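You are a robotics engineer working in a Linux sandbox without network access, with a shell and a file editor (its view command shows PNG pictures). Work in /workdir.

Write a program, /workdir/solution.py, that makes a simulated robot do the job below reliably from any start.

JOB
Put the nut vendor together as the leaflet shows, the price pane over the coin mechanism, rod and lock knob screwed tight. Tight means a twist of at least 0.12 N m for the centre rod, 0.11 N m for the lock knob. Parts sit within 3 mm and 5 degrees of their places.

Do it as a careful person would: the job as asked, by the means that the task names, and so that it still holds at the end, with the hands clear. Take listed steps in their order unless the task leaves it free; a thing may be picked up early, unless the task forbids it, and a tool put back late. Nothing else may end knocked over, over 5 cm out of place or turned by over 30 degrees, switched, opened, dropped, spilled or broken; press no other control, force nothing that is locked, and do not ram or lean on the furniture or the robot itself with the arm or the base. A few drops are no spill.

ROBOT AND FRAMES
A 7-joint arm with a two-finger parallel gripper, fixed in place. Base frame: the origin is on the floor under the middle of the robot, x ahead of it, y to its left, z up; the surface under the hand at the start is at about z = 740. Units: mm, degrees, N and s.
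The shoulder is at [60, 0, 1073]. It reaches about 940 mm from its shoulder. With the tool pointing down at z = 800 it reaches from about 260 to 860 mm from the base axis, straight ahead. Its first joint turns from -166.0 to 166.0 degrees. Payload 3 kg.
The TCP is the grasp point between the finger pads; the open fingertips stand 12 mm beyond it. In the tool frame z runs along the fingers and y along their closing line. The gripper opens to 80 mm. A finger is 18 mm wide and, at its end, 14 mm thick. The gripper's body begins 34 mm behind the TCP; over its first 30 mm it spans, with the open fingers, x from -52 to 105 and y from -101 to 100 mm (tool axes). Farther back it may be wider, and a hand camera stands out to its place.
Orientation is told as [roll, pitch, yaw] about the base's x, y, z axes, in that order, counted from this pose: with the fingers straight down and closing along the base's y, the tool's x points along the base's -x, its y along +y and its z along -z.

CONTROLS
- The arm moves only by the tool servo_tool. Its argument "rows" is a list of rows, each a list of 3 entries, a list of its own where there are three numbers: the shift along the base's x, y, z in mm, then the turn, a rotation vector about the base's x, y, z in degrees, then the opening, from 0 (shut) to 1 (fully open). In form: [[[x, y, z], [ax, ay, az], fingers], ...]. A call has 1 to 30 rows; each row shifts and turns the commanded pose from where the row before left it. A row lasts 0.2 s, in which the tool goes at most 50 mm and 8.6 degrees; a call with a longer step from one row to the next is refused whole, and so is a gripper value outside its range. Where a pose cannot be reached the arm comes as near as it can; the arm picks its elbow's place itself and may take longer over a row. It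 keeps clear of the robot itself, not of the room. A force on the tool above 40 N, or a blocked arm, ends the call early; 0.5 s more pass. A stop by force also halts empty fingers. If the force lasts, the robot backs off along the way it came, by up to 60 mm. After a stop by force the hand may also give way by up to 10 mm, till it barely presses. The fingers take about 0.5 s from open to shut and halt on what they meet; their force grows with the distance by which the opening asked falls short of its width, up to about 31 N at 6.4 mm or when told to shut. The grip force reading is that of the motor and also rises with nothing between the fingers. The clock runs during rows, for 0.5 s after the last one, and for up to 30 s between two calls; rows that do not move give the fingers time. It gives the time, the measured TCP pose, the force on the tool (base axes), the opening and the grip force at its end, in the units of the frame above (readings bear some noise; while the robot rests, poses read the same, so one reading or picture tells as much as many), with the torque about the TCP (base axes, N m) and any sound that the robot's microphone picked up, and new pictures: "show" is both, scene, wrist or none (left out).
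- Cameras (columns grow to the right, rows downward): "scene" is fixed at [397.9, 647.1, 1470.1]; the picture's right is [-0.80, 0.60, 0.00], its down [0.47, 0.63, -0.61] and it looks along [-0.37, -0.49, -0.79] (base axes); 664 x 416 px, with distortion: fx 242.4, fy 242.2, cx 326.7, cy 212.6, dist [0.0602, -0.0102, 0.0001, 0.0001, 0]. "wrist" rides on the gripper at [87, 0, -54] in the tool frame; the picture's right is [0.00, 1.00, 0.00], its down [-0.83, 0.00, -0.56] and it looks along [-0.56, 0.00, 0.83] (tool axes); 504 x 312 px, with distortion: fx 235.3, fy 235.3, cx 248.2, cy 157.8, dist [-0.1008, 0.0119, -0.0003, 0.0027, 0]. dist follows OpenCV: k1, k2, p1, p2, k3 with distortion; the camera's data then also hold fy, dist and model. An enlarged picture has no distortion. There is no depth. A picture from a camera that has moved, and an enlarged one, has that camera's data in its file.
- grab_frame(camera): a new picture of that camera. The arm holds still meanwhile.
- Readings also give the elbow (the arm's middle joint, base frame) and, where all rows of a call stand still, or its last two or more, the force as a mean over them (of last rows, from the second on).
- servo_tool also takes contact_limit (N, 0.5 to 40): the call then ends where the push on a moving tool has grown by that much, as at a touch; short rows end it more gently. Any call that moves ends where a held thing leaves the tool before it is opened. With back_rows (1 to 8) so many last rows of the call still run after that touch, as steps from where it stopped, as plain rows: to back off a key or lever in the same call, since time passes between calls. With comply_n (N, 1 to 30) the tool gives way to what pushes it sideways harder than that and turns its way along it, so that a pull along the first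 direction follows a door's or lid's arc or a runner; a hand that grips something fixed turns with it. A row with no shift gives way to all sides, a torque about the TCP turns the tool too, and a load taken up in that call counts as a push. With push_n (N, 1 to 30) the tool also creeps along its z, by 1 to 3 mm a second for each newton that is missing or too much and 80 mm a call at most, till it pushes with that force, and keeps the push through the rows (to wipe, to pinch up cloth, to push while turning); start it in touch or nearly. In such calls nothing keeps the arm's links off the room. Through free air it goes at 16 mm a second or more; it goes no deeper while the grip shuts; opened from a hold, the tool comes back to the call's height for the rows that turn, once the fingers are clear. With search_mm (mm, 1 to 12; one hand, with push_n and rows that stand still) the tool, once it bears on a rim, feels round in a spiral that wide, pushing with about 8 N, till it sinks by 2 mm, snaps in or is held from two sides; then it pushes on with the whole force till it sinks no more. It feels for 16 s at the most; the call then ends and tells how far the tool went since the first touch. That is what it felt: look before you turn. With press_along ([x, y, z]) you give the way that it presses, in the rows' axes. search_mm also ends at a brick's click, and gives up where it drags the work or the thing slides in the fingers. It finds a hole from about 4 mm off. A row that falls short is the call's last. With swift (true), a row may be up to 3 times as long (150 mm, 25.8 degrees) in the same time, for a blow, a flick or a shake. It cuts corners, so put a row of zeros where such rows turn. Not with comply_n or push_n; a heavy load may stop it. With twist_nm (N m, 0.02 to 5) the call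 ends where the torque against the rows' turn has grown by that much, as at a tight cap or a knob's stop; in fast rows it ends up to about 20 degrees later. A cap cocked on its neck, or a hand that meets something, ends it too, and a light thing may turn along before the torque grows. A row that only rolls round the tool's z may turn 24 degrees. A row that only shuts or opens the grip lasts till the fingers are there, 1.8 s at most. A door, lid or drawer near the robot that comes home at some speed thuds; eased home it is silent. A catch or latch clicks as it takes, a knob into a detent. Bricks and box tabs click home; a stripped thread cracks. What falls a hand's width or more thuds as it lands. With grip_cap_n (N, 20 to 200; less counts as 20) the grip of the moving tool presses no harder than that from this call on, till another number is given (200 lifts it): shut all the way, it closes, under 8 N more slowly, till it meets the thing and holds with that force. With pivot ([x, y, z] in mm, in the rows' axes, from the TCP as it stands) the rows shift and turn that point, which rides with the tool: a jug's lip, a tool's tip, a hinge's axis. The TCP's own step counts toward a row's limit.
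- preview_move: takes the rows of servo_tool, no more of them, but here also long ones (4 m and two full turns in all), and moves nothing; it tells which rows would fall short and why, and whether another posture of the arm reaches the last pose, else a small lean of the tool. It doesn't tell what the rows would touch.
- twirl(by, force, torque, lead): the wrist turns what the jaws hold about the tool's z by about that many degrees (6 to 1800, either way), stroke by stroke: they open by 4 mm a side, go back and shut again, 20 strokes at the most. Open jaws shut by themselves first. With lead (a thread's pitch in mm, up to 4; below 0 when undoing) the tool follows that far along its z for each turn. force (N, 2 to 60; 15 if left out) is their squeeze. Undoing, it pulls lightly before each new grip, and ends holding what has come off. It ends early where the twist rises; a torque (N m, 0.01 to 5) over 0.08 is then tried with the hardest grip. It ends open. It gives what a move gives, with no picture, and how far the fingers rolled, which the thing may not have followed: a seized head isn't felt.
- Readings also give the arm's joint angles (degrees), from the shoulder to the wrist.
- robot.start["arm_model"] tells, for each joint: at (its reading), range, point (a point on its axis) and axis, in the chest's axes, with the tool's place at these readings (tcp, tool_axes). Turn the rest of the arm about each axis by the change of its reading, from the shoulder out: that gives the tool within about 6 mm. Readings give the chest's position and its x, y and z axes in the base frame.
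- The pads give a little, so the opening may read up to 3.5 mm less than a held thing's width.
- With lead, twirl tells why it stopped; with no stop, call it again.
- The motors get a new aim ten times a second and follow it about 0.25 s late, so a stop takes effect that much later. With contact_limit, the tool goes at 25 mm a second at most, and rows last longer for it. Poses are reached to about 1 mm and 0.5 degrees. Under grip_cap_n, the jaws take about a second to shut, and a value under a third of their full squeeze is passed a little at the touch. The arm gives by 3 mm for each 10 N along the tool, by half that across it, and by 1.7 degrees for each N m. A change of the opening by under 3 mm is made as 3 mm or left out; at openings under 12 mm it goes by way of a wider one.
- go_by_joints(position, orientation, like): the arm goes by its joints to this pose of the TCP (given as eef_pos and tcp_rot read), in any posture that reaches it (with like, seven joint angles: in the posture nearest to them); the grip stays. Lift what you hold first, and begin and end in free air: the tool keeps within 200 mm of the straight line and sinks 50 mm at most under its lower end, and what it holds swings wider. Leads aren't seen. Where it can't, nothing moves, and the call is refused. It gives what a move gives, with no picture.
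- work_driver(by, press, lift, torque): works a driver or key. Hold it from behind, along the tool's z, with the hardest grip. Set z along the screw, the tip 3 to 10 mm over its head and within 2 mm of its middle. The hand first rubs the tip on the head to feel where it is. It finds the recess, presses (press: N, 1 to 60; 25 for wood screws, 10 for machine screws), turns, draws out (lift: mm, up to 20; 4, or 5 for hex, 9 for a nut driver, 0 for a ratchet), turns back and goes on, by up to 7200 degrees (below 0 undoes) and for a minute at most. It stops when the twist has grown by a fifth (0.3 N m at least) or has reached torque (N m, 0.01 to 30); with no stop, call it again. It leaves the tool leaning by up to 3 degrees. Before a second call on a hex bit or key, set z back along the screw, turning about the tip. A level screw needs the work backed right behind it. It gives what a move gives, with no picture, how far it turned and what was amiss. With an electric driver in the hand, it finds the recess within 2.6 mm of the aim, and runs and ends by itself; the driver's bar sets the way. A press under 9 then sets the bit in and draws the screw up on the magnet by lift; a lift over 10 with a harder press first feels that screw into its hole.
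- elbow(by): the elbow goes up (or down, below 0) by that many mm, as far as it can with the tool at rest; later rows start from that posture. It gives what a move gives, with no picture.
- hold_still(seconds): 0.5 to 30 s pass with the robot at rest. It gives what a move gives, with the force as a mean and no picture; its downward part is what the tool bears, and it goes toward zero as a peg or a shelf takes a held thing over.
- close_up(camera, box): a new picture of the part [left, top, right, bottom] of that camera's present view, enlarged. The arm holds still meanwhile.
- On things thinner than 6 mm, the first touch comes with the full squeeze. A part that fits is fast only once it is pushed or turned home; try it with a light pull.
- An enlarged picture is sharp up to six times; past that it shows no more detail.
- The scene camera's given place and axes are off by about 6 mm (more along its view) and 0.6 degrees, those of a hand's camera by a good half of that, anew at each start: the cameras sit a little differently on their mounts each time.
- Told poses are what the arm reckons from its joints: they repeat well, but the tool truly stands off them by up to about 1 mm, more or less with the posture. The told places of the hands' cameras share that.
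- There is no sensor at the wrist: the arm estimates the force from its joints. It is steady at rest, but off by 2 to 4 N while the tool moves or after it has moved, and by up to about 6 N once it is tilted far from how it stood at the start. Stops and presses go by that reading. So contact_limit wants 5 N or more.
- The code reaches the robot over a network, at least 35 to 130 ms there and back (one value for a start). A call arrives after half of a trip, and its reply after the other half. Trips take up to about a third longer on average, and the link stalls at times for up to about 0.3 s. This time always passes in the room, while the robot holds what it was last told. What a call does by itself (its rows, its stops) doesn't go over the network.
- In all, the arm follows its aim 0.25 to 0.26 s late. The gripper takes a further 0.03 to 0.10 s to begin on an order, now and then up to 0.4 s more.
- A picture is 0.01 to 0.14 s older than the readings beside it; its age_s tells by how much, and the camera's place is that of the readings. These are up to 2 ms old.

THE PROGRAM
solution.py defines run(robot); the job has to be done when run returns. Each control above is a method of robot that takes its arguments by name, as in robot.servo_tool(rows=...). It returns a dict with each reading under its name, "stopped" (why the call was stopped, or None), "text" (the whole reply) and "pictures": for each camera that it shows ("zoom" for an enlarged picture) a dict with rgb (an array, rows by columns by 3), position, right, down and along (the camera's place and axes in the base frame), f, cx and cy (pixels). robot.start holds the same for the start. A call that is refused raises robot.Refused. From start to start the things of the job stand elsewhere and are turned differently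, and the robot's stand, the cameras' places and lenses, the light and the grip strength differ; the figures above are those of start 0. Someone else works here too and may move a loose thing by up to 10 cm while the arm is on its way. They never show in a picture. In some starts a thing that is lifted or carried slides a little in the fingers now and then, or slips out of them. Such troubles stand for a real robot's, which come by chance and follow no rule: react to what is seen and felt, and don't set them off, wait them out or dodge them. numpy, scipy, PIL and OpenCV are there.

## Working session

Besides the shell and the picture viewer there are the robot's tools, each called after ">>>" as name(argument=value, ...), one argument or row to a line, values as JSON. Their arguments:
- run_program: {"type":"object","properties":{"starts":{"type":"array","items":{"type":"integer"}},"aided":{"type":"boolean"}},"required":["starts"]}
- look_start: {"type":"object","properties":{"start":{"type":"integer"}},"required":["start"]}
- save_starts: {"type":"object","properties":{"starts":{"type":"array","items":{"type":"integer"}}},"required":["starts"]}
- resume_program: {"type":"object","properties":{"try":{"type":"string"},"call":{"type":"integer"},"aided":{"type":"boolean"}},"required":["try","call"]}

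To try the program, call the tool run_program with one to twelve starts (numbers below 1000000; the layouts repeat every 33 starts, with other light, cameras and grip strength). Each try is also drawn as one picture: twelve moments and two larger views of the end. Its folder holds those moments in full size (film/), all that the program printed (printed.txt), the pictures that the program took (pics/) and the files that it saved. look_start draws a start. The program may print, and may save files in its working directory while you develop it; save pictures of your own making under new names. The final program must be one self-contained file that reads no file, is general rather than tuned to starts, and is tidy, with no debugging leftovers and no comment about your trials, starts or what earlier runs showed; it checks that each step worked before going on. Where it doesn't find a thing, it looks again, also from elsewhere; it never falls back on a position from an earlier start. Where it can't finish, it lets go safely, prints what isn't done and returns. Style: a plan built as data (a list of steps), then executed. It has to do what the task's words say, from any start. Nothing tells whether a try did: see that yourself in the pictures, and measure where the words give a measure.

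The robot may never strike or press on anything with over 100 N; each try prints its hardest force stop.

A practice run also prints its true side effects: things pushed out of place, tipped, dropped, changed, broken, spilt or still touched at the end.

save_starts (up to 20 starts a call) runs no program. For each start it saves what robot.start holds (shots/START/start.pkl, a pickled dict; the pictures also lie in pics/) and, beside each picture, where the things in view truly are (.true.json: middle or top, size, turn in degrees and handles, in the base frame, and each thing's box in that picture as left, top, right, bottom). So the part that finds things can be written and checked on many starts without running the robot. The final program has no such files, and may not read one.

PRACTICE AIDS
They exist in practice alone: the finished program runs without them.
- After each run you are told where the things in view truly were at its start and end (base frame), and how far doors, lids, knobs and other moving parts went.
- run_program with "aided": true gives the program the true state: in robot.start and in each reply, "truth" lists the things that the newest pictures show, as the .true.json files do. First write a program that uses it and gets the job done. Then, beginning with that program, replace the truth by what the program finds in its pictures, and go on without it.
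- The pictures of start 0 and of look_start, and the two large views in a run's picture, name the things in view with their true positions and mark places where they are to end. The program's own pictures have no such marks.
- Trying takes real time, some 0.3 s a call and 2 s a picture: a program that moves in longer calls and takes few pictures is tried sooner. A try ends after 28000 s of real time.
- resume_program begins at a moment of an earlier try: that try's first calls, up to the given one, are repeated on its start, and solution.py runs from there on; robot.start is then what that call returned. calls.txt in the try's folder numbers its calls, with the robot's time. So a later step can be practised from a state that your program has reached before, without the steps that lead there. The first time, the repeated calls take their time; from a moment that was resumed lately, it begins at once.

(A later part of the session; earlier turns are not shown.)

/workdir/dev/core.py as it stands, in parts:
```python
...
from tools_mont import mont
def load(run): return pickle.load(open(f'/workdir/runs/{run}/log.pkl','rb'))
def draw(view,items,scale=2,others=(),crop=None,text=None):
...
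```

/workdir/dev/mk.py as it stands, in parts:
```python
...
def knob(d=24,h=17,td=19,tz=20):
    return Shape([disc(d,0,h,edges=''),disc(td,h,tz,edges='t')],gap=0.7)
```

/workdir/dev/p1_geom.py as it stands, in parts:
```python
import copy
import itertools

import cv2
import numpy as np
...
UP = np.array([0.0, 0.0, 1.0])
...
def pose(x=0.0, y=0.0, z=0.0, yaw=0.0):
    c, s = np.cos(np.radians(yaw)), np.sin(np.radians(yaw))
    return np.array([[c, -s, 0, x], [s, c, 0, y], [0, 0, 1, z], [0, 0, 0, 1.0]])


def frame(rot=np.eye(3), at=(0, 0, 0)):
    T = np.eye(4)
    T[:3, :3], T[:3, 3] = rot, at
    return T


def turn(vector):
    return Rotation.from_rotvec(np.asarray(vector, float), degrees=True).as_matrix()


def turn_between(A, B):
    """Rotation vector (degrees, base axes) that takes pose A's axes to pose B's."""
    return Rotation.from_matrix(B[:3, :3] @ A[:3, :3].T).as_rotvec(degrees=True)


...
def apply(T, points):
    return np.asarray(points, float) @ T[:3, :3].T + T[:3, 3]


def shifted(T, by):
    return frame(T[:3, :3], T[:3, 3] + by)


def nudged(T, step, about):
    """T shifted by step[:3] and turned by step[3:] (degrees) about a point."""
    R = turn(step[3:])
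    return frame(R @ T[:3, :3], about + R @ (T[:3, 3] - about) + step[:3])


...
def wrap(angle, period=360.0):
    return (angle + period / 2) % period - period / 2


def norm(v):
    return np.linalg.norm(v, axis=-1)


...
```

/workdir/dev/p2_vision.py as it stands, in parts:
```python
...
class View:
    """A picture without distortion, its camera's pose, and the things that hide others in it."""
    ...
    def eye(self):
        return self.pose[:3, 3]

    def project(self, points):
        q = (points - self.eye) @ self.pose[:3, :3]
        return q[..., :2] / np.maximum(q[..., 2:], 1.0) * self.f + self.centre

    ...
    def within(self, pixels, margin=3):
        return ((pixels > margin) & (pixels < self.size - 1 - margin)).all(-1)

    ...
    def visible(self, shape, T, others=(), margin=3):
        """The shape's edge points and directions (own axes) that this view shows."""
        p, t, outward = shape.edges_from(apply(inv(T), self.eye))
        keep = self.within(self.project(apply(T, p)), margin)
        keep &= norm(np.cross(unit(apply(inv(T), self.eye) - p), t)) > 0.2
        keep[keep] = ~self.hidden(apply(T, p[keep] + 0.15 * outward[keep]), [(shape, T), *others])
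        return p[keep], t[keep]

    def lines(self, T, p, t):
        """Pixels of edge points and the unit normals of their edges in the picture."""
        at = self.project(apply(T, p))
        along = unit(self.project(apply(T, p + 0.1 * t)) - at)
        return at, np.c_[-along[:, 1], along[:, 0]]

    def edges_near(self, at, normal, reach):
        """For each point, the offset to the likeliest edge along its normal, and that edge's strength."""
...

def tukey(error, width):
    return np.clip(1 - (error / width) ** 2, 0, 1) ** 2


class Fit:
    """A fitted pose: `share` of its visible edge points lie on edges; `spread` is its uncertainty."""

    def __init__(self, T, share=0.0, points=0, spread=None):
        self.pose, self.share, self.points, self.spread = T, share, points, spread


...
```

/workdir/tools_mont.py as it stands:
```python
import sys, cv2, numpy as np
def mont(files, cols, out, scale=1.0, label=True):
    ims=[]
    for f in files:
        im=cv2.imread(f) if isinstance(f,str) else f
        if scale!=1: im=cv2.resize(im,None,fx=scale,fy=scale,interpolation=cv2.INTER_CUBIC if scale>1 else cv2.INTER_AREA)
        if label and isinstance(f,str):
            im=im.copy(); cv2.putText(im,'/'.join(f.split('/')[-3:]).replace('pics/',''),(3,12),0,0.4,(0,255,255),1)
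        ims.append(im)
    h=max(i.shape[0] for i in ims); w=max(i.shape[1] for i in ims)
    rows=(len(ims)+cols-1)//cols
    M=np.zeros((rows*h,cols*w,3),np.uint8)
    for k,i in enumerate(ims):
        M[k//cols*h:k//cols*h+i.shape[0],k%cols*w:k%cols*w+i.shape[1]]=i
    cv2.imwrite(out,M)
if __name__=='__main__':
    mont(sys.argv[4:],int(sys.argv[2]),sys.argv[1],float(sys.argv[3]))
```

View /workdir/tmp/m.png

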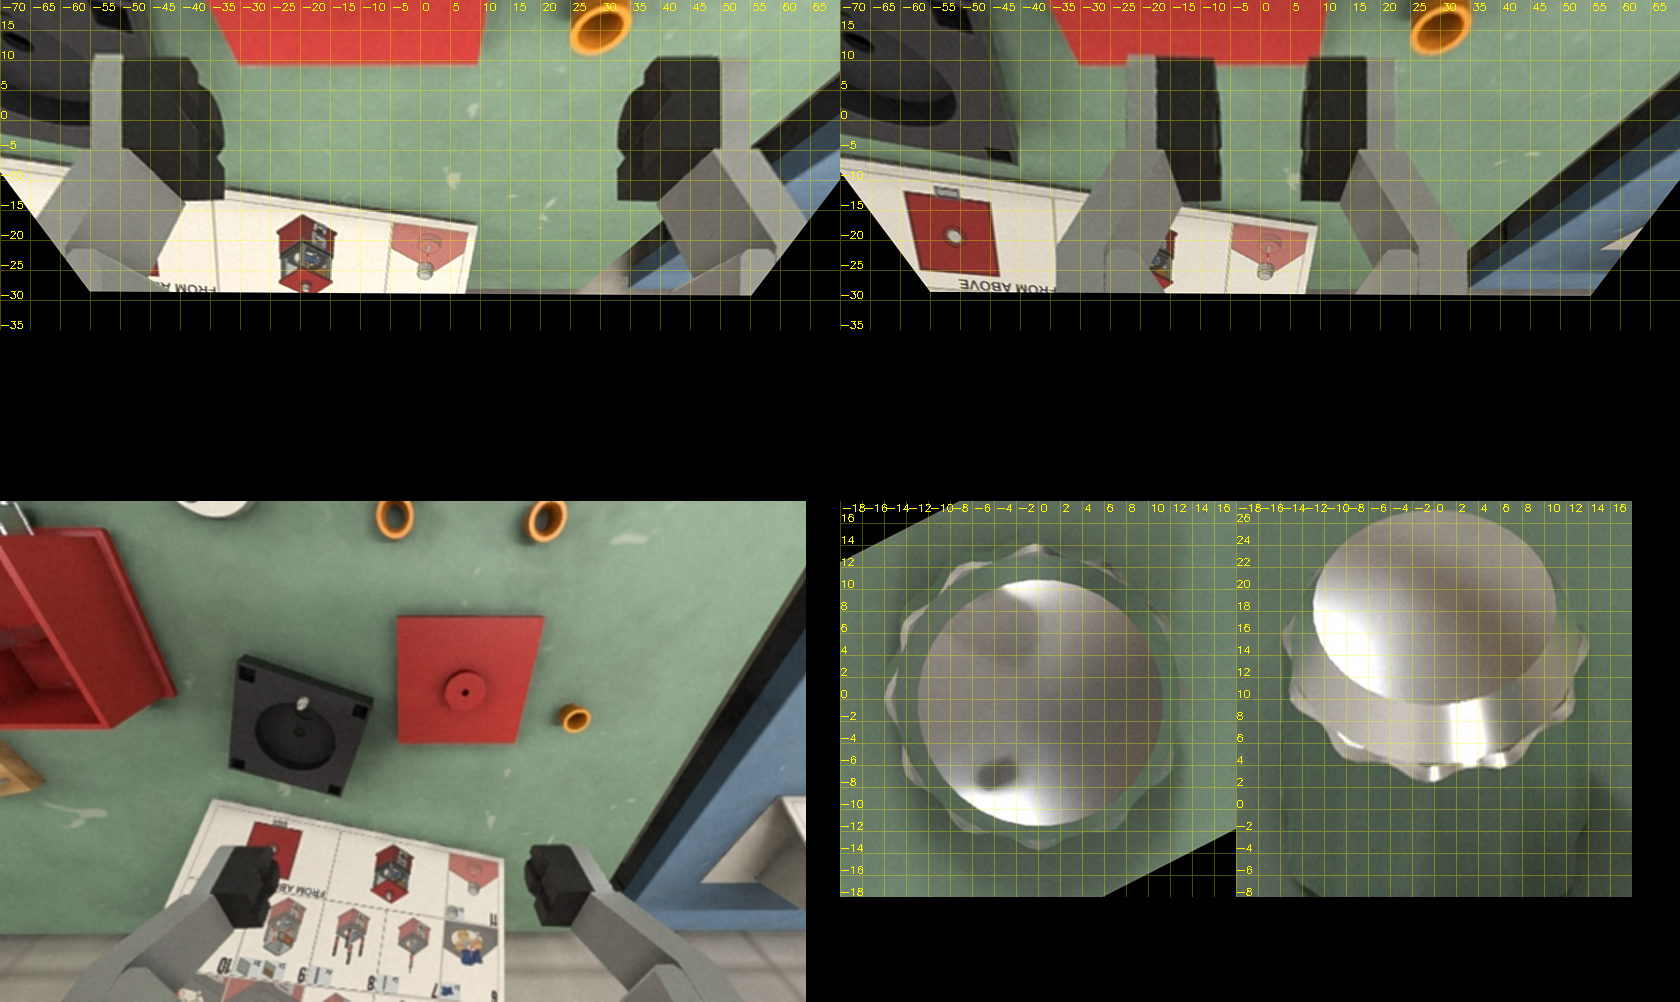

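```bash
cd /workdir
python3 - <<'E'
s=open('dev/p2_vision.py').read()
i=s.index('class Fit:')
s=s[:i]+'''def adjust(items, slack, values, reaches):
    """Finds the values that draw shapes' edges onto the edges in pictures.

    items: (view, shape, place, others), where place(values) is the shape's pose.
    slack: how far each value is expected to lie from zero.
    Gives the values and, for each item, the numbers of edge points that fit and that are in view.
    """
    stiff = np.diag(1 / np.maximum(np.asarray(slack, float), 1e-3) ** 2)
    for k, reach in enumerate(reaches):
        if k in (0, 2):
            seen = [view.visible(shape, place(values), others) for view, shape, place, others in items]
        counts = np.array([len(p) for p, _ in seen])
        if counts.sum() < 10:
            return values, 0 * counts, counts
        rows, errors, strengths = [], [], []
        for (view, _, place, _), (p, t) in zip(items, seen):
            if len(p):
                at, normal = view.lines(place(values), p, t)
                offset, strength = view.edges_near(at, normal, reach)
                moved = [view.project(apply(place(values + step), p)) for step in 0.01 * np.eye(len(values))]
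                rows.append(((np.array(moved) - at) * normal).sum(-1).T / 0.01)
                errors.append(offset)
                strengths.append(strength)
        J, error, strength = np.vstack(rows), np.concatenate(errors), np.concatenate(strengths)
        trust = strength * np.repeat(np.minimum(1.0, 60 / np.maximum(counts, 1)), counts) / 0.35 ** 2
        step = np.zeros(len(values))
        for width in (1.5 * reach, 1.0 * reach, 0.7 * reach, 0.7 * reach):
            w = trust * np.clip(1 - ((error - J @ step) / width) ** 2, 0, 1) ** 2
            step = np.linalg.solve(J.T @ (J * w[:, None]) + stiff, J.T @ (w * error) - stiff @ values)
        values = values + step
    good = (np.abs(error - J @ step) < 0.9) & (strength > 0.2)
    return values, np.array([part.sum() for part in np.split(good, np.cumsum(counts)[:-1])]), counts


Fit = namedtuple("Fit", "pose share points")


def fit(views, shape, prior, slack, others=(), start=None, about=None, axes=np.eye(3), reaches=(6, 4, 2.5, 1.5, 1.5)):
    """The shape's pose in the views, and the share of its visible edge points that lie on edges.

    slack: the expected error of `prior`, as shifts (mm) and turns (degrees)
    along `axes` about the shape's point `about`. The search begins at `start`.
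    """
    about = shape.middle if about is None else about
    pivot = apply(prior, about)

    def place(values):
        return nudged(prior, np.r_[axes @ values[:3], axes @ values[3:]], pivot)

    start = prior if start is None else start
    values = np.r_[(apply(start, about) - pivot) @ axes, turn_between(prior, start) @ axes]
    values, good, counts = adjust([(view, shape, place, others) for view in views], slack, values, reaches)
    return Fit(place(values), good.sum() / max(counts.sum(), 1), int(counts.sum()))
'''
s=s.replace('''def tukey(error, width):
    return np.clip(1 - (error / width) ** 2, 0, 1) ** 2


''','')
open('dev/p2_vision.py','w').write(s)
s=open('dev/p1_geom.py').read().replace('import copy\nimport itertools\n','import itertools\nfrom collections import namedtuple\n')
open('dev/p1_geom.py','w').write(s)
s=open('dev/core.py').read().replace("def load(run)","def tukey(error, width): return np.clip(1 - (error / width) ** 2, 0, 1) ** 2\ndef load(run)")
open('dev/core.py','w').write(s)
E
cat > dev/p4_arm.py <<'E'


# ---------------------------------------------------------------- the arm

DOWN = np.diag([-1.0, 1.0, -1.0])
SHOULDER = np.array([60.0, 0.0, 1073.0])


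class Trouble(Exception):
    """A step did not go as it should."""


def tool_pose(at, yaw, tilt=0.0):
    """Fingers down at that yaw; a tilt above 0 raises the camera's side."""
    return frame(turn((0, 0, yaw)) @ turn((0, tilt, 0)) @ DOWN, at)


def bearing(point):
    return np.degrees(np.arctan2(point[1], point[0] - SHOULDER[0]))


def radius(point):
    return np.hypot(point[0] - SHOULDER[0], point[1])


def heading(T):
    return np.degrees(np.arctan2(-T[0, 1], T[1, 1]))


def twist(T):
    """The tool's yaw against the arm's bearing, counted within the last joint's range."""
    return wrap(heading(T) - bearing(T[:3, 3]) - 45) + 45


def stretch(T):
    """The distance from the shoulder to the wrist that the pose takes."""
    d = T[:3, 3] - 207 * T[:3, 2] - SHOULDER
    along = d @ T[:3, 2]
    return np.hypot(norm(d - along * T[:3, 2]) - 88, along)


def reachable(T):
    return 130 < stretch(T) < 706 and -98 < twist(T) < 188


def sweep(A, B):
    """Poses from A to B round the arm's foot, turning the way that the wrist allows."""
    ends = [np.array([radius(T[:3, 3]), bearing(T[:3, 3]), T[2, 3], twist(T)]) for T in (A, B)]
    leans = [Rotation.from_matrix(turn((0, 0, -heading(T))) @ T[:3, :3] @ DOWN).as_rotvec(degrees=True) for T in (A, B)]
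    d = ends[1] - ends[0]
    length = norm(np.array([d[0], np.radians(d[1]) * max(ends[0][0], ends[1][0]), d[2]]))
    n = int(max(length / 42, norm(np.r_[d[1] + d[3], leans[1] - leans[0]]) / 7.8)) + 1
    out = []
    for share in np.arange(1, n + 1) / n:
        r, b, z, t = ends[0] + share * d
        lean = leans[0] + share * (leans[1] - leans[0])
        out.append(frame(turn((0, 0, b + t)) @ turn(lean) @ DOWN,
                         (SHOULDER[0] + r * np.cos(np.radians(b)), r * np.sin(np.radians(b)), z)))
    return out


def line(A, B, step=40.0):
    """Poses from A to B on a straight line."""
    move = np.r_[B[:3, 3] - A[:3, 3], turn_between(A, B)]
    n = int(max(norm(move[:3]) / step, norm(move[3:]) / min(7.8, step))) + 1
    return [nudged(A, move * k / n, A[:3, 3]) for k in range(1, n + 1)]


class Arm:
    """Keeps the measured pose and the commanded one, and turns poses into rows."""

    def __init__(self, robot):
        self.robot, self.opening = robot, 80.0
        self.read(robot.start)
        self.aim = self.pose

    def read(self, reply):
        self.reply = reply
        self.pose = frame(Rotation.from_euler("xyz", reply["tcp_rot"], degrees=True).as_matrix() @ DOWN, reply["eef_pos"])
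        self.width, self.force = reply["width"], np.array(reply["force"])
        return reply["stopped"]

    @property
    def at(self):
        return self.pose[:3, 3]

    def rows(self, poses):
        return [[(B[:3, 3] - A[:3, 3]).tolist(), turn_between(A, B).tolist(), self.opening / 80]
                for A, B in zip([self.aim, *poses], poses)]

    def follow(self, poses, **options):
        """Goes through the poses; gives the reason if it was stopped."""
        for k in range(0, len(poses), 30):
            stopped = self.read(self.robot.servo_tool(rows=self.rows(poses[k:k + 30]), **options))
            self.aim = poses[k:k + 30][-1]
            if stopped or "push_n" in options or norm(self.at - self.aim[:3, 3]) > 8:
                self.aim = self.pose
                return stopped
        return None

    def move(self, T, step=40.0, **options):
        return self.follow(line(self.aim, T, step), **options)

    def shift(self, by, step=40.0, **options):
        return self.move(shifted(self.aim, by), step, **options)

    def fingers(self, opening):
        self.opening = float(np.clip(opening, 0, 80))
        self.follow([self.aim])

    def error(self, T, point):
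        """The shift of a point of the tool, and the turn, that are missing to the pose T."""
        return np.r_[apply(T, point) - apply(self.pose, point), turn_between(self.pose, T)]

    def land(self, T, point=(0, 0, 0), within=0.2, tries=6):
        """Brings a point of the tool exactly to where the pose T has it.

        The joints stick on very small moves, so each correction comes down from a little hop.
        """
        for k in range(tries):
            error = self.error(T, point)
            if norm(error[:2]) <= within and abs(error[2]) <= 0.5 and norm(error[3:]) <= 0.45:
                break
            gain = np.where(np.abs(error) > 0.7, 1.0, 0.7)
            aim = nudged(self.aim, gain * error, apply(self.aim, point))
            stopped = self.follow([*line(self.aim, shifted(aim, 5 * UP)), shifted(aim, 2.5 * UP), aim])
            if stopped:
                return stopped
        return None
E
cat > solution.py <<'E'
import sys,pickle; sys.path.insert(0,'/workdir/dev')
from core import *
exec(open('/workdir/dev/p4_arm.py').read())
def run(robot):
    a=Arm(robot); log=[]
    def z(name,box,cam='wrist'):
        r=robot.close_up(camera=cam,box=box); log.append(dict(name=name,pic=r['pictures']['zoom'],T=a.pose,w=a.width,truth=r.get('truth'))); return log[-1]['pic']
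    b0=bearing(a.at)
    bs=[-80,-40,0,40,80]
    if b0>0: bs=bs[::-1]
    for b in bs:
        T=tool_pose((60+480*np.cos(np.radians(b)),480*np.sin(np.radians(b)),1120),b,17)
        s=a.follow(sweep(a.aim,T)); print(b,s,a.error(T,(0,0,0)).round(1),a.reply['joint angles'])
        z('sweep',[0,0,504,312])
    pickle.dump(log,open('log.pkl','wb'))
    T=tool_pose((500,100,1100),0,0); a.follow(sweep(a.aim,T))
    z('fing',[70,215,200,295]); z('fing',[305,215,435,295]); a.fingers(16); z('fing',[175,215,325,305])
    pickle.dump(log,open('log.pkl','wb'))
E
```

```text
(no output)
```

>>> run_program(
  starts=[2,3,6,9,10,12,15,17],
  aided=true,
)

```text
start 2: the program ran to its end; ended at 18 s after 15 calls; force stops 0; side effects: none; picture: runs/010_start2/film.png
truly, at the start (base frame, mm): coin drawer middle [844.0, 381.0, 775.0], turned -62.0 degrees; coin mechanism middle [641.0, -45.0, 762.0], turned -2.0 degrees; hopper deck middle [501.0, 476.0, 761.0], turned -144.0 degrees; portion wheel middle [326.0, 302.0, 752.0], turned 50.0 degrees; portion sleeve middle [348.0, 465.0, 750.0], turned -132.0 degrees; portion sleeve middle [163.0, 446.0, 750.0], turned -113.0 degrees; portion sleeve middle [150.0, 560.0, 750.0], turned -8.0 degrees; chute cover middle [264.0, 409.0, 750.0], turned 56.0 degrees; corner post middle [791.0, 0.0, 800.0], turned -26.0 degrees; corner post middle [841.0, -24.0, 800.0], turned -26.0 degrees; corner post middle [812.0, 45.0, 800.0], turned -26.0 degrees; corner post middle [863.0, 21.0, 800.0], turned -26.0 degrees; clear pane middle [734.0, 184.0, 791.0], turned -43.0 degrees; clear pane middle [710.0, 157.0, 791.0], turned -43.0 degrees; clear pane middle [685.0, 131.0, 791.0], turned -43.0 degrees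; price pane middle [660.0, 105.0, 791.0], turned -43.0 degrees
truly, at the end (base frame, mm): coin drawer middle [844.0, 381.0, 775.0], turned -62.0 degrees; coin mechanism middle [641.0, -45.0, 762.0], turned -2.0 degrees; hopper deck middle [501.0, 476.0, 761.0], turned -144.0 degrees; portion wheel middle [326.0, 302.0, 752.0], turned 50.0 degrees; portion sleeve middle [348.0, 465.0, 750.0], turned -132.0 degrees; portion sleeve middle [163.0, 446.0, 750.0], turned -113.0 degrees; portion sleeve middle [150.0, 560.0, 750.0], turned -8.0 degrees; chute cover middle [264.0, 409.0, 750.0], turned 56.0 degrees; corner post middle [791.0, 0.0, 800.0], turned -26.0 degrees; corner post middle [841.0, -24.0, 800.0], turned -26.0 degrees; corner post middle [812.0, 45.0, 800.0], turned -26.0 degrees; corner post middle [863.0, 21.0, 800.0], turned -26.0 degrees; clear pane middle [734.0, 184.0, 791.0], turned -43.0 degrees; clear pane middle [710.0, 157.0, 791.0], turned -43.0 degrees; clear pane middle [685.0, 131.0, 791.0], turned -43.0 degrees; price pane middle [660.0, 105.0, 791.0], turned -43.0 degrees
80 None [ 0.7 -0.5  0.6 -0.1  0.2  0.1] [58.6, -3.1, 21.1, 112.3, 0.8, 87.5, -0.5]
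40 None [-0.1  0.4  0.5  0.2  0.   0.1] [37.4, -2.8, 2.6, 112.1, 0.0, 87.8, 0.1]
0 None [-0.1  0.4  0.2 -0.  -0.2  0.1] [16.2, -2.8, -15.9, 112.0, -0.6, 87.9, 0.6]
-40 None [ 0.4  0.3  0.6  0.1 -0.2  0.1] [-4.8, -3.4, -34.4, 112.1, -1.7, 87.8, 1.6]
-80 None [ 0.6 -0.6  0.8  0.  -0.   0.2] [-18.8, -5.9, -59.1, 112.3, -4.1, 87.7, 3.9]

start 3: the program ran to its end; ended at 18 s after 15 calls; force stops 0; side effects: none; picture: runs/010_start3/film.png
truly, at the start (base frame, mm): coin drawer middle [550.0, 66.0, 775.0], turned 151.0 degrees; coin mechanism middle [444.0, 221.0, 762.0], turned 15.0 degrees; hopper deck middle [408.0, 525.0, 761.0], turned -39.0 degrees; portion wheel middle [343.0, 383.0, 752.0], turned -45.0 degrees; portion sleeve middle [118.0, 498.0, 750.0], turned 170.0 degrees; portion sleeve middle [383.0, 316.0, 750.0], turned 134.0 degrees; portion sleeve middle [72.0, 561.0, 750.0], turned 107.0 degrees; chute cover middle [231.0, 417.0, 750.0], turned 114.0 degrees; corner post middle [872.0, 157.0, 800.0], turned -74.0 degrees; corner post middle [887.0, 103.0, 800.0], turned -74.0 degrees; corner post middle [920.0, 171.0, 800.0], turned -74.0 degrees; corner post middle [935.0, 118.0, 800.0], turned -74.0 degrees; clear pane middle [766.0, 311.0, 791.0], turned -34.0 degrees; clear pane middle [746.0, 281.0, 791.0], turned -34.0 degrees; clear pane middle [726.0, 251.0, 791.0], turned -34.0 degrees; price pane middle [706.0, 221.0, 791.0], turned -34.0 degrees
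truly, at the end (base frame, mm): coin drawer middle [550.0, 66.0, 775.0], turned 151.0 degrees; coin mechanism middle [444.0, 221.0, 762.0], turned 15.0 degrees; hopper deck middle [408.0, 525.0, 761.0], turned -39.0 degrees; portion wheel middle [343.0, 383.0, 752.0], turned -45.0 degrees; portion sleeve middle [118.0, 498.0, 750.0], turned 170.0 degrees; portion sleeve middle [383.0, 316.0, 750.0], turned 134.0 degrees; portion sleeve middle [72.0, 561.0, 750.0], turned 107.0 degrees; chute cover middle [231.0, 417.0, 750.0], turned 114.0 degrees; corner post middle [872.0, 157.0, 800.0], turned -74.0 degrees; corner post middle [887.0, 103.0, 800.0], turned -74.0 degrees; corner post middle [920.0, 171.0, 800.0], turned -74.0 degrees; corner post middle [935.0, 118.0, 800.0], turned -74.0 degrees; clear pane middle [766.0, 311.0, 791.0], turned -34.0 degrees; clear pane middle [746.0, 281.0, 791.0], turned -34.0 degrees; clear pane middle [726.0, 251.0, 791.0], turned -34.0 degrees; price pane middle [706.0, 221.0, 791.0], turned -34.0 degrees
80 None [ 0.2 -0.3  0.2 -0.1  0.2  0. ] [61.9, -3.0, 17.8, 112.2, 0.7, 87.5, -0.5]
40 None [ 0.1  0.1  0.1 -0.1 -0.2  0.3] [40.3, -2.8, -0.4, 112.1, 0.2, 87.7, 0.0]
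0 None [ 0.1  0.1  0.2 -0.2 -0.  -0. ] [18.9, -3.0, -18.6, 112.2, -0.7, 87.7, 0.6]
-40 None [ 0.5 -0.3  0.6 -0.2  0.3 -0.2] [-2.3, -3.8, -36.8, 112.4, -1.7, 87.5, 1.4]
-80 None [ 0.8 -0.4  0.6 -0.  -0.  -0.1] [-23.0, -5.4, -55.2, 112.4, -3.6, 87.7, 3.2]

start 6: the program ran to its end; ended at 18 s after 15 calls; force stops 0; side effects: none; picture: runs/010_start6/film.png
truly, at the start (base frame, mm): coin drawer middle [431.0, -363.0, 775.0], turned -55.0 degrees; coin mechanism middle [319.0, -450.0, 762.0], turned -32.0 degrees; hopper deck middle [591.0, 53.0, 761.0], turned 179.0 degrees; portion wheel middle [303.0, -227.0, 752.0], turned 6.0 degrees; portion sleeve middle [437.0, 14.0, 750.0], turned -106.0 degrees; portion sleeve middle [392.0, 124.0, 750.0], turned 16.0 degrees; portion sleeve middle [404.0, 200.0, 750.0], turned 123.0 degrees; chute cover middle [278.0, 322.0, 750.0], turned 171.0 degrees; corner post middle [510.0, -493.0, 800.0], turned -92.0 degrees; corner post middle [508.0, -549.0, 800.0], turned -92.0 degrees; corner post middle [560.0, -495.0, 800.0], turned -92.0 degrees; corner post middle [558.0, -551.0, 800.0], turned -92.0 degrees; clear pane middle [668.0, -332.0, 791.0], turned -96.0 degrees; clear pane middle [632.0, -328.0, 791.0], turned -96.0 degrees; clear pane middle [596.0, -325.0, 791.0], turned -96.0 degrees; price pane middle [560.0, -321.0, 791.0], turned -96.0 degrees
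truly, at the end (base frame, mm): coin drawer middle [431.0, -363.0, 775.0], turned -55.0 degrees; coin mechanism middle [319.0, -450.0, 762.0], turned -32.0 degrees; hopper deck middle [591.0, 53.0, 761.0], turned 179.0 degrees; portion wheel middle [303.0, -227.0, 752.0], turned 6.0 degrees; portion sleeve middle [437.0, 14.0, 750.0], turned -106.0 degrees; portion sleeve middle [392.0, 124.0, 750.0], turned 16.0 degrees; portion sleeve middle [404.0, 200.0, 750.0], turned 123.0 degrees; chute cover middle [278.0, 322.0, 750.0], turned 171.0 degrees; corner post middle [510.0, -493.0, 800.0], turned -92.0 degrees; corner post middle [508.0, -549.0, 800.0], turned -92.0 degrees; corner post middle [560.0, -495.0, 800.0], turned -92.0 degrees; corner post middle [558.0, -551.0, 800.0], turned -92.0 degrees; clear pane middle [668.0, -332.0, 791.0], turned -96.0 degrees; clear pane middle [632.0, -328.0, 791.0], turned -96.0 degrees; clear pane middle [596.0, -325.0, 791.0], turned -96.0 degrees; price pane middle [560.0, -321.0, 791.0], turned -96.0 degrees
-80 None [ 1.1 -0.2 -0.7 -0.   0.   0. ] [-32.4, -4.3, -46.4, 112.1, -2.6, 87.9, 2.3]
-40 None [-0.2 -1.  -0.4  0.1 -0.2  0.1] [-13.5, -3.2, -25.8, 112.2, -1.2, 87.8, 1.4]
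0 None [-0.3 -0.5 -0.2  0.5 -0.1 -0. ] [5.6, -2.7, -5.3, 112.0, -0.6, 87.9, 0.5]
40 None [ 0.5 -0.2 -0.3  0.3  0.2 -0.1] [24.7, -3.0, 15.2, 112.2, 0.3, 87.7, -0.4]
80 None [ 0.5  0.1 -0.3  0.1 -0.  -0.1] [43.8, -3.4, 35.4, 112.0, 1.6, 87.9, -1.5]

start 9: the program ran to its end; ended at 20 s after 15 calls; force stops 0; side effects: none; picture: runs/010_start9/film.png
truly, at the start (base frame, mm): coin drawer middle [627.0, 26.0, 775.0], turned 21.0 degrees; coin mechanism middle [490.0, 99.0, 762.0], turned 9.0 degrees; hopper deck middle [258.0, 646.0, 761.0], turned -147.0 degrees; portion wheel middle [154.0, 524.0, 752.0], turned 116.0 degrees; portion sleeve middle [79.0, 479.0, 750.0], turned 111.0 degrees; portion sleeve middle [-9.0, 564.0, 750.0], turned -41.0 degrees; portion sleeve middle [-53.0, 680.0, 750.0], turned 164.0 degrees; chute cover middle [-46.0, 826.0, 750.0], turned -36.0 degrees; corner post middle [693.0, 357.0, 800.0], turned -58.0 degrees; corner post middle [722.0, 309.0, 800.0], turned -58.0 degrees; corner post middle [735.0, 383.0, 800.0], turned -58.0 degrees; corner post middle [765.0, 335.0, 800.0], turned -58.0 degrees; clear pane middle [568.0, 421.0, 791.0], turned -47.0 degrees; clear pane middle [541.0, 397.0, 791.0], turned -47.0 degrees; clear pane middle [515.0, 372.0, 791.0], turned -47.0 degrees; price pane middle [488.0, 348.0, 791.0], turned -47.0 degrees
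truly, at the end (base frame, mm): coin drawer middle [627.0, 26.0, 775.0], turned 21.0 degrees; coin mechanism middle [490.0, 99.0, 762.0], turned 9.0 degrees; hopper deck middle [258.0, 646.0, 761.0], turned -147.0 degrees; portion wheel middle [154.0, 524.0, 752.0], turned 116.0 degrees; portion sleeve middle [79.0, 479.0, 750.0], turned 111.0 degrees; portion sleeve middle [-9.0, 564.0, 750.0], turned -41.0 degrees; portion sleeve middle [-53.0, 680.0, 750.0], turned 164.0 degrees; chute cover middle [-46.0, 826.0, 750.0], turned -36.0 degrees; corner post middle [693.0, 357.0, 800.0], turned -58.0 degrees; corner post middle [722.0, 309.0, 800.0], turned -58.0 degrees; corner post middle [735.0, 383.0, 800.0], turned -58.0 degrees; corner post middle [765.0, 335.0, 800.0], turned -58.0 degrees; clear pane middle [568.0, 421.0, 791.0], turned -47.0 degrees; clear pane middle [541.0, 397.0, 791.0], turned -47.0 degrees; clear pane middle [515.0, 372.0, 791.0], turned -47.0 degrees; price pane middle [488.0, 348.0, 791.0], turned -47.0 degrees
80 None [-0.   0.5 -0.8 -0.1  0.  -0.4] [70.8, -3.1, 9.0, 112.3, 0.3, 87.7, -0.7]
40 None [-0.7  0.4 -0.3 -0.2 -0.3  0.2] [48.5, -2.8, -8.6, 112.0, -0.1, 87.9, 0.2]
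0 None [ 0.3  1.   0.  -0.3  0.   0.1] [26.4, -3.2, -26.0, 112.2, -1.0, 87.7, 0.8]
-40 None [ 0.4  0.8 -0.3 -0.2  0.2  0.3] [4.5, -4.0, -43.6, 112.1, -2.0, 87.8, 2.0]
-80 None [-1.1 -0.1  0.   0.1  0.  -0.2] [-12.1, -7.1, -65.1, 112.1, -5.4, 87.9, 4.9]

start 10: the program ran to its end; ended at 20 s after 15 calls; force stops 0; side effects: none; picture: runs/010_start10/film.png
truly, at the start (base frame, mm): coin drawer middle [478.0, 145.0, 775.0], turned 170.0 degrees; coin mechanism middle [587.0, 79.0, 762.0], turned 104.0 degrees; hopper deck middle [508.0, 497.0, 761.0], turned -59.0 degrees; portion wheel middle [369.0, 290.0, 752.0], turned -141.0 degrees; portion sleeve middle [292.0, 338.0, 750.0], turned -41.0 degrees; portion sleeve middle [419.0, 428.0, 750.0], turned 146.0 degrees; portion sleeve middle [335.0, 457.0, 750.0], turned 143.0 degrees; chute cover middle [268.0, 406.0, 750.0], turned -45.0 degrees; corner post middle [809.0, 59.0, 800.0], turned -55.0 degrees; corner post middle [841.0, 13.0, 800.0], turned -55.0 degrees; corner post middle [849.0, 88.0, 800.0], turned -55.0 degrees; corner post middle [882.0, 42.0, 800.0], turned -55.0 degrees; clear pane middle [863.0, 305.0, 791.0], turned -68.0 degrees; clear pane middle [829.0, 292.0, 791.0], turned -68.0 degrees; clear pane middle [796.0, 278.0, 791.0], turned -68.0 degrees; price pane middle [763.0, 265.0, 791.0], turned -68.0 degrees
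truly, at the end (base frame, mm): coin drawer middle [478.0, 145.0, 775.0], turned 170.0 degrees; coin mechanism middle [587.0, 79.0, 762.0], turned 104.0 degrees; hopper deck middle [508.0, 497.0, 761.0], turned -59.0 degrees; portion wheel middle [369.0, 290.0, 752.0], turned -141.0 degrees; portion sleeve middle [292.0, 338.0, 750.0], turned -41.0 degrees; portion sleeve middle [419.0, 428.0, 750.0], turned 146.0 degrees; portion sleeve middle [335.0, 457.0, 750.0], turned 143.0 degrees; chute cover middle [268.0, 406.0, 750.0], turned -45.0 degrees; corner post middle [809.0, 59.0, 800.0], turned -55.0 degrees; corner post middle [841.0, 13.0, 800.0], turned -55.0 degrees; corner post middle [849.0, 88.0, 800.0], turned -55.0 degrees; corner post middle [882.0, 42.0, 800.0], turned -55.0 degrees; clear pane middle [863.0, 305.0, 791.0], turned -68.0 degrees; clear pane middle [829.0, 292.0, 791.0], turned -68.0 degrees; clear pane middle [796.0, 278.0, 791.0], turned -68.0 degrees; price pane middle [763.0, 265.0, 791.0], turned -68.0 degrees
80 None [-0.  -0.3 -0.1  0.2  0.2 -0.4] [56.1, -3.0, 23.5, 111.9, 0.7, 88.0, -1.0]
40 None [-0.1  0.5 -0.3 -0.3 -0.2  0.1] [35.0, -3.0, 4.7, 112.2, 0.6, 87.7, -0.4]
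0 None [-0.2 -0.7 -0.3 -0.2 -0.  -0. ] [14.1, -2.9, -13.8, 112.1, -0.4, 87.7, 0.5]
-40 None [-0.1 -0.6 -0.1 -0.1  0.1  0.1] [-6.7, -3.5, -32.5, 112.2, -1.3, 87.7, 1.4]
-80 None [-1.2 -0.8  0.2 -0.1 -0.2  0. ] [-21.1, -5.3, -56.8, 112.1, -3.8, 87.9, 3.7]

start 12: the program ran to its end; ended at 20 s after 15 calls; force stops 0; side effects: none; picture: runs/010_start12/film.png
truly, at the start (base frame, mm): coin drawer middle [394.0, -662.0, 775.0], turned 170.0 degrees; coin mechanism middle [56.0, -827.0, 762.0], turned -161.0 degrees; hopper deck middle [516.0, -373.0, 761.0], turned 96.0 degrees; portion wheel middle [259.0, -148.0, 752.0], turned 164.0 degrees; portion sleeve middle [156.0, -257.0, 750.0], turned -119.0 degrees; portion sleeve middle [425.0, 19.0, 750.0], turned 2.0 degrees; portion sleeve middle [366.0, -19.0, 750.0], turned -57.0 degrees; chute cover middle [450.0, -117.0, 750.0], turned -57.0 degrees; corner post middle [55.0, -617.0, 800.0], turned -133.0 degrees; corner post middle [17.0, -658.0, 800.0], turned -133.0 degrees; corner post middle [92.0, -651.0, 800.0], turned -133.0 degrees; corner post middle [53.0, -692.0, 800.0], turned -133.0 degrees; clear pane middle [205.0, -560.0, 791.0], turned -129.0 degrees; clear pane middle [177.0, -537.0, 791.0], turned -129.0 degrees; clear pane middle [149.0, -514.0, 791.0], turned -129.0 degrees; price pane middle [121.0, -492.0, 791.0], turned -129.0 degrees
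truly, at the end (base frame, mm): coin drawer middle [394.0, -662.0, 775.0], turned 170.0 degrees; coin mechanism middle [56.0, -827.0, 762.0], turned -161.0 degrees; hopper deck middle [516.0, -373.0, 761.0], turned 96.0 degrees; portion wheel middle [259.0, -148.0, 752.0], turned 164.0 degrees; portion sleeve middle [156.0, -257.0, 750.0], turned -119.0 degrees; portion sleeve middle [425.0, 19.0, 750.0], turned 2.0 degrees; portion sleeve middle [366.0, -19.0, 750.0], turned -57.0 degrees; chute cover middle [450.0, -117.0, 750.0], turned -57.0 degrees; corner post middle [55.0, -617.0, 800.0], turned -133.0 degrees; corner post middle [17.0, -658.0, 800.0], turned -133.0 degrees; corner post middle [92.0, -651.0, 800.0], turned -133.0 degrees; corner post middle [53.0, -692.0, 800.0], turned -133.0 degrees; clear pane middle [205.0, -560.0, 791.0], turned -129.0 degrees; clear pane middle [177.0, -537.0, 791.0], turned -129.0 degrees; clear pane middle [149.0, -514.0, 791.0], turned -129.0 degrees; price pane middle [121.0, -492.0, 791.0], turned -129.0 degrees
-80 None [ 0.4 -0.4 -0.6  0.1 -0.1  0.1] [-79.4, -3.0, -0.6, 112.3, -0.1, 87.6, 0.1]
-40 None [ 0.1 -0.2 -0.5 -0.1  0.1 -0.2] [-56.5, -3.0, 16.1, 112.2, 0.7, 87.7, -0.8]
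0 None [-0.1 -0.6 -0.2  0.1 -0.2 -0.1] [-33.6, -3.2, 32.9, 111.9, 1.3, 88.0, -1.3]
40 None [-0.1  0.4  0.   0.2  0.  -0.1] [-11.2, -4.5, 49.8, 112.1, 2.7, 87.8, -2.5]
80 None [ 0.1  0.5  0.3 -0.   0.3  0.1] [6.6, -9.4, 69.7, 112.3, 7.1, 88.0, -6.4]

start 15: the program ran to its end; ended at 19 s after 15 calls; force stops 0; side effects: none; picture: runs/010_start15/film.png
truly, at the start (base frame, mm): coin drawer middle [317.0, -462.0, 775.0], turned -144.0 degrees; coin mechanism middle [556.0, -725.0, 762.0], turned 6.0 degrees; hopper deck middle [631.0, -254.0, 761.0], turned 89.0 degrees; portion wheel middle [342.0, -68.0, 752.0], turned -166.0 degrees; portion sleeve middle [524.0, 205.0, 750.0], turned 6.0 degrees; portion sleeve middle [352.0, 14.0, 750.0], turned -85.0 degrees; portion sleeve middle [645.0, 158.0, 750.0], turned 126.0 degrees; chute cover middle [294.0, -214.0, 750.0], turned -13.0 degrees; corner post middle [511.0, -556.0, 800.0], turned -88.0 degrees; corner post middle [513.0, -612.0, 800.0], turned -88.0 degrees; corner post middle [561.0, -554.0, 800.0], turned -88.0 degrees; corner post middle [563.0, -610.0, 800.0], turned -88.0 degrees; clear pane middle [578.0, -420.0, 791.0], turned -80.0 degrees; clear pane middle [543.0, -426.0, 791.0], turned -80.0 degrees; clear pane middle [508.0, -432.0, 791.0], turned -80.0 degrees; price pane middle [472.0, -439.0, 791.0], turned -80.0 degrees
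truly, at the end (base frame, mm): coin drawer middle [317.0, -462.0, 775.0], turned -144.0 degrees; hopper deck middle [631.0, -254.0, 761.0], turned 89.0 degrees; portion wheel middle [342.0, -68.0, 752.0], turned -166.0 degrees; portion sleeve middle [524.0, 205.0, 750.0], turned 6.0 degrees; portion sleeve middle [352.0, 14.0, 750.0], turned -85.0 degrees; portion sleeve middle [645.0, 158.0, 750.0], turned 126.0 degrees; chute cover middle [294.0, -214.0, 750.0], turned -13.0 degrees; corner post middle [511.0, -556.0, 800.0], turned -88.0 degrees; corner post middle [513.0, -612.0, 800.0], turned -88.0 degrees; corner post middle [561.0, -554.0, 800.0], turned -88.0 degrees; corner post middle [563.0, -610.0, 800.0], turned -88.0 degrees; clear pane middle [578.0, -420.0, 791.0], turned -80.0 degrees; clear pane middle [543.0, -426.0, 791.0], turned -80.0 degrees; clear pane middle [508.0, -432.0, 791.0], turned -80.0 degrees; price pane middle [472.0, -439.0, 791.0], turned -80.0 degrees; vendor lid middle [510.0, -3.0, 751.0], turned -115.0 degrees
-80 None [-0.  -0.  -0.2  0.1  0.   0. ] [-71.0, -3.0, -8.8, 112.3, -0.4, 87.6, 0.4]
-40 None [-0.3 -0.6  0.2  0.2  0.1 -0. ] [-48.7, -3.0, 8.6, 112.4, 0.3, 87.5, -0.3]
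0 None [ 0.4 -0.1  0.1  0.1 -0.3  0.1] [-26.6, -3.0, 26.1, 112.0, 1.0, 88.0, -0.9]
40 None [ 0.1  0.   1.1  0.1 -0.1 -0.1] [-4.7, -3.9, 43.6, 112.2, 2.2, 87.7, -2.1]
80 None [ 0.5  0.5  0.6  0.3  0.1 -0.1] [12.9, -6.7, 64.7, 112.0, 4.8, 88.2, -4.5]

start 17: the program ran to its end; ended at 19 s after 15 calls; force stops 0; side effects: none; picture: runs/010_start17/film.png
truly, at the start (base frame, mm): coin drawer middle [642.0, -156.0, 775.0], turned -167.0 degrees; coin mechanism middle [921.0, 79.0, 762.0], turned 112.0 degrees; hopper deck middle [375.0, 435.0, 761.0], turned -176.0 degrees; portion wheel middle [592.0, 381.0, 752.0], turned 74.0 degrees; portion sleeve middle [290.0, 328.0, 750.0], turned -105.0 degrees; portion sleeve middle [250.0, 239.0, 750.0], turned -142.0 degrees; portion sleeve middle [64.0, 454.0, 750.0], turned 149.0 degrees; chute cover middle [194.0, 344.0, 750.0], turned 39.0 degrees; corner post middle [732.0, 9.0, 800.0], turned -57.0 degrees; corner post middle [762.0, -39.0, 800.0], turned -57.0 degrees; corner post middle [774.0, 36.0, 800.0], turned -57.0 degrees; corner post middle [804.0, -12.0, 800.0], turned -57.0 degrees; clear pane middle [630.0, 166.0, 791.0], turned -46.0 degrees; clear pane middle [604.0, 141.0, 791.0], turned -46.0 degrees; clear pane middle [578.0, 116.0, 791.0], turned -46.0 degrees; price pane middle [552.0, 91.0, 791.0], turned -46.0 degrees
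truly, at the end (base frame, mm): coin drawer middle [642.0, -156.0, 775.0], turned -167.0 degrees; coin mechanism middle [921.0, 79.0, 762.0], turned 112.0 degrees; hopper deck middle [375.0, 435.0, 761.0], turned -176.0 degrees; portion wheel middle [592.0, 381.0, 752.0], turned 74.0 degrees; portion sleeve middle [290.0, 328.0, 750.0], turned -105.0 degrees; portion sleeve middle [250.0, 239.0, 750.0], turned -142.0 degrees; portion sleeve middle [64.0, 454.0, 750.0], turned 149.0 degrees; chute cover middle [194.0, 344.0, 750.0], turned 39.0 degrees; corner post middle [732.0, 9.0, 800.0], turned -57.0 degrees; corner post middle [762.0, -39.0, 800.0], turned -57.0 degrees; corner post middle [774.0, 36.0, 800.0], turned -57.0 degrees; corner post middle [804.0, -12.0, 800.0], turned -57.0 degrees; clear pane middle [630.0, 166.0, 791.0], turned -46.0 degrees; clear pane middle [604.0, 141.0, 791.0], turned -46.0 degrees; clear pane middle [578.0, 116.0, 791.0], turned -46.0 degrees; price pane middle [552.0, 91.0, 791.0], turned -46.0 degrees
80 None [-0.  -0.4  0.2  0.2  0.1 -0. ] [66.0, -2.8, 13.7, 112.0, 0.5, 87.9, -0.5]
40 None [-0.2  0.8 -0.1 -0.1  0.  -0.2] [44.2, -3.0, -4.2, 112.3, -0.2, 87.5, -0.1]
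0 None [ 0.3  0.6  0.  -0.3  0.2  0.2] [22.4, -3.3, -22.0, 112.4, -0.7, 87.5, 0.8]
-40 None [ 0.7  0.2 -0.1 -0.2  0.3 -0.1] [9.4, -4.5, -48.2, 112.3, -2.6, 87.7, 2.2]
-80 None [-0.7  0.1 -0.2 -0.1 -0.1 -0.1] [-12.2, -6.8, -65.1, 112.0, -5.2, 88.1, 4.7]
```

```bash
cd /workdir
python3 - <<'E'
import sys; sys.path.insert(0,'/workdir/dev')
from core import *
# top-down mosaics
ims=[]
for s in (2,3,6,9,10,12,15,17):
    L=[e for e in load(f'010_start{s}') if e['name']=='sweep']
    xs=np.arange(-300,1150,3.);ys=np.arange(1100,-1100,-3.);X,Y=np.meshgrid(xs,ys);P=np.stack([X,Y,X*0+745],-1)
    out=np.zeros(X.shape+(3,),np.uint8);best=np.full(X.shape,1e9)
    for e in L:
        v=View(e['pic']);uv=v.project(P);ok=v.within(uv,0)&(((P-v.eye)@v.pose[:3,2])>50);d=np.abs(uv[...,0]-252)
        im=cv2.remap(np.ascontiguousarray(v.rgb[:,:,::-1]),uv.astype(np.float32),None,cv2.INTER_LINEAR)
        m=ok&(d<best);out[m]=im[m];best[m]=d[m]
    cv2.putText(out,str(s),(5,20),0,.7,(0,255,255),2);ims.append(out)
mont(ims,4,'tmp/m.png')
E
```

```text
(no output)
```

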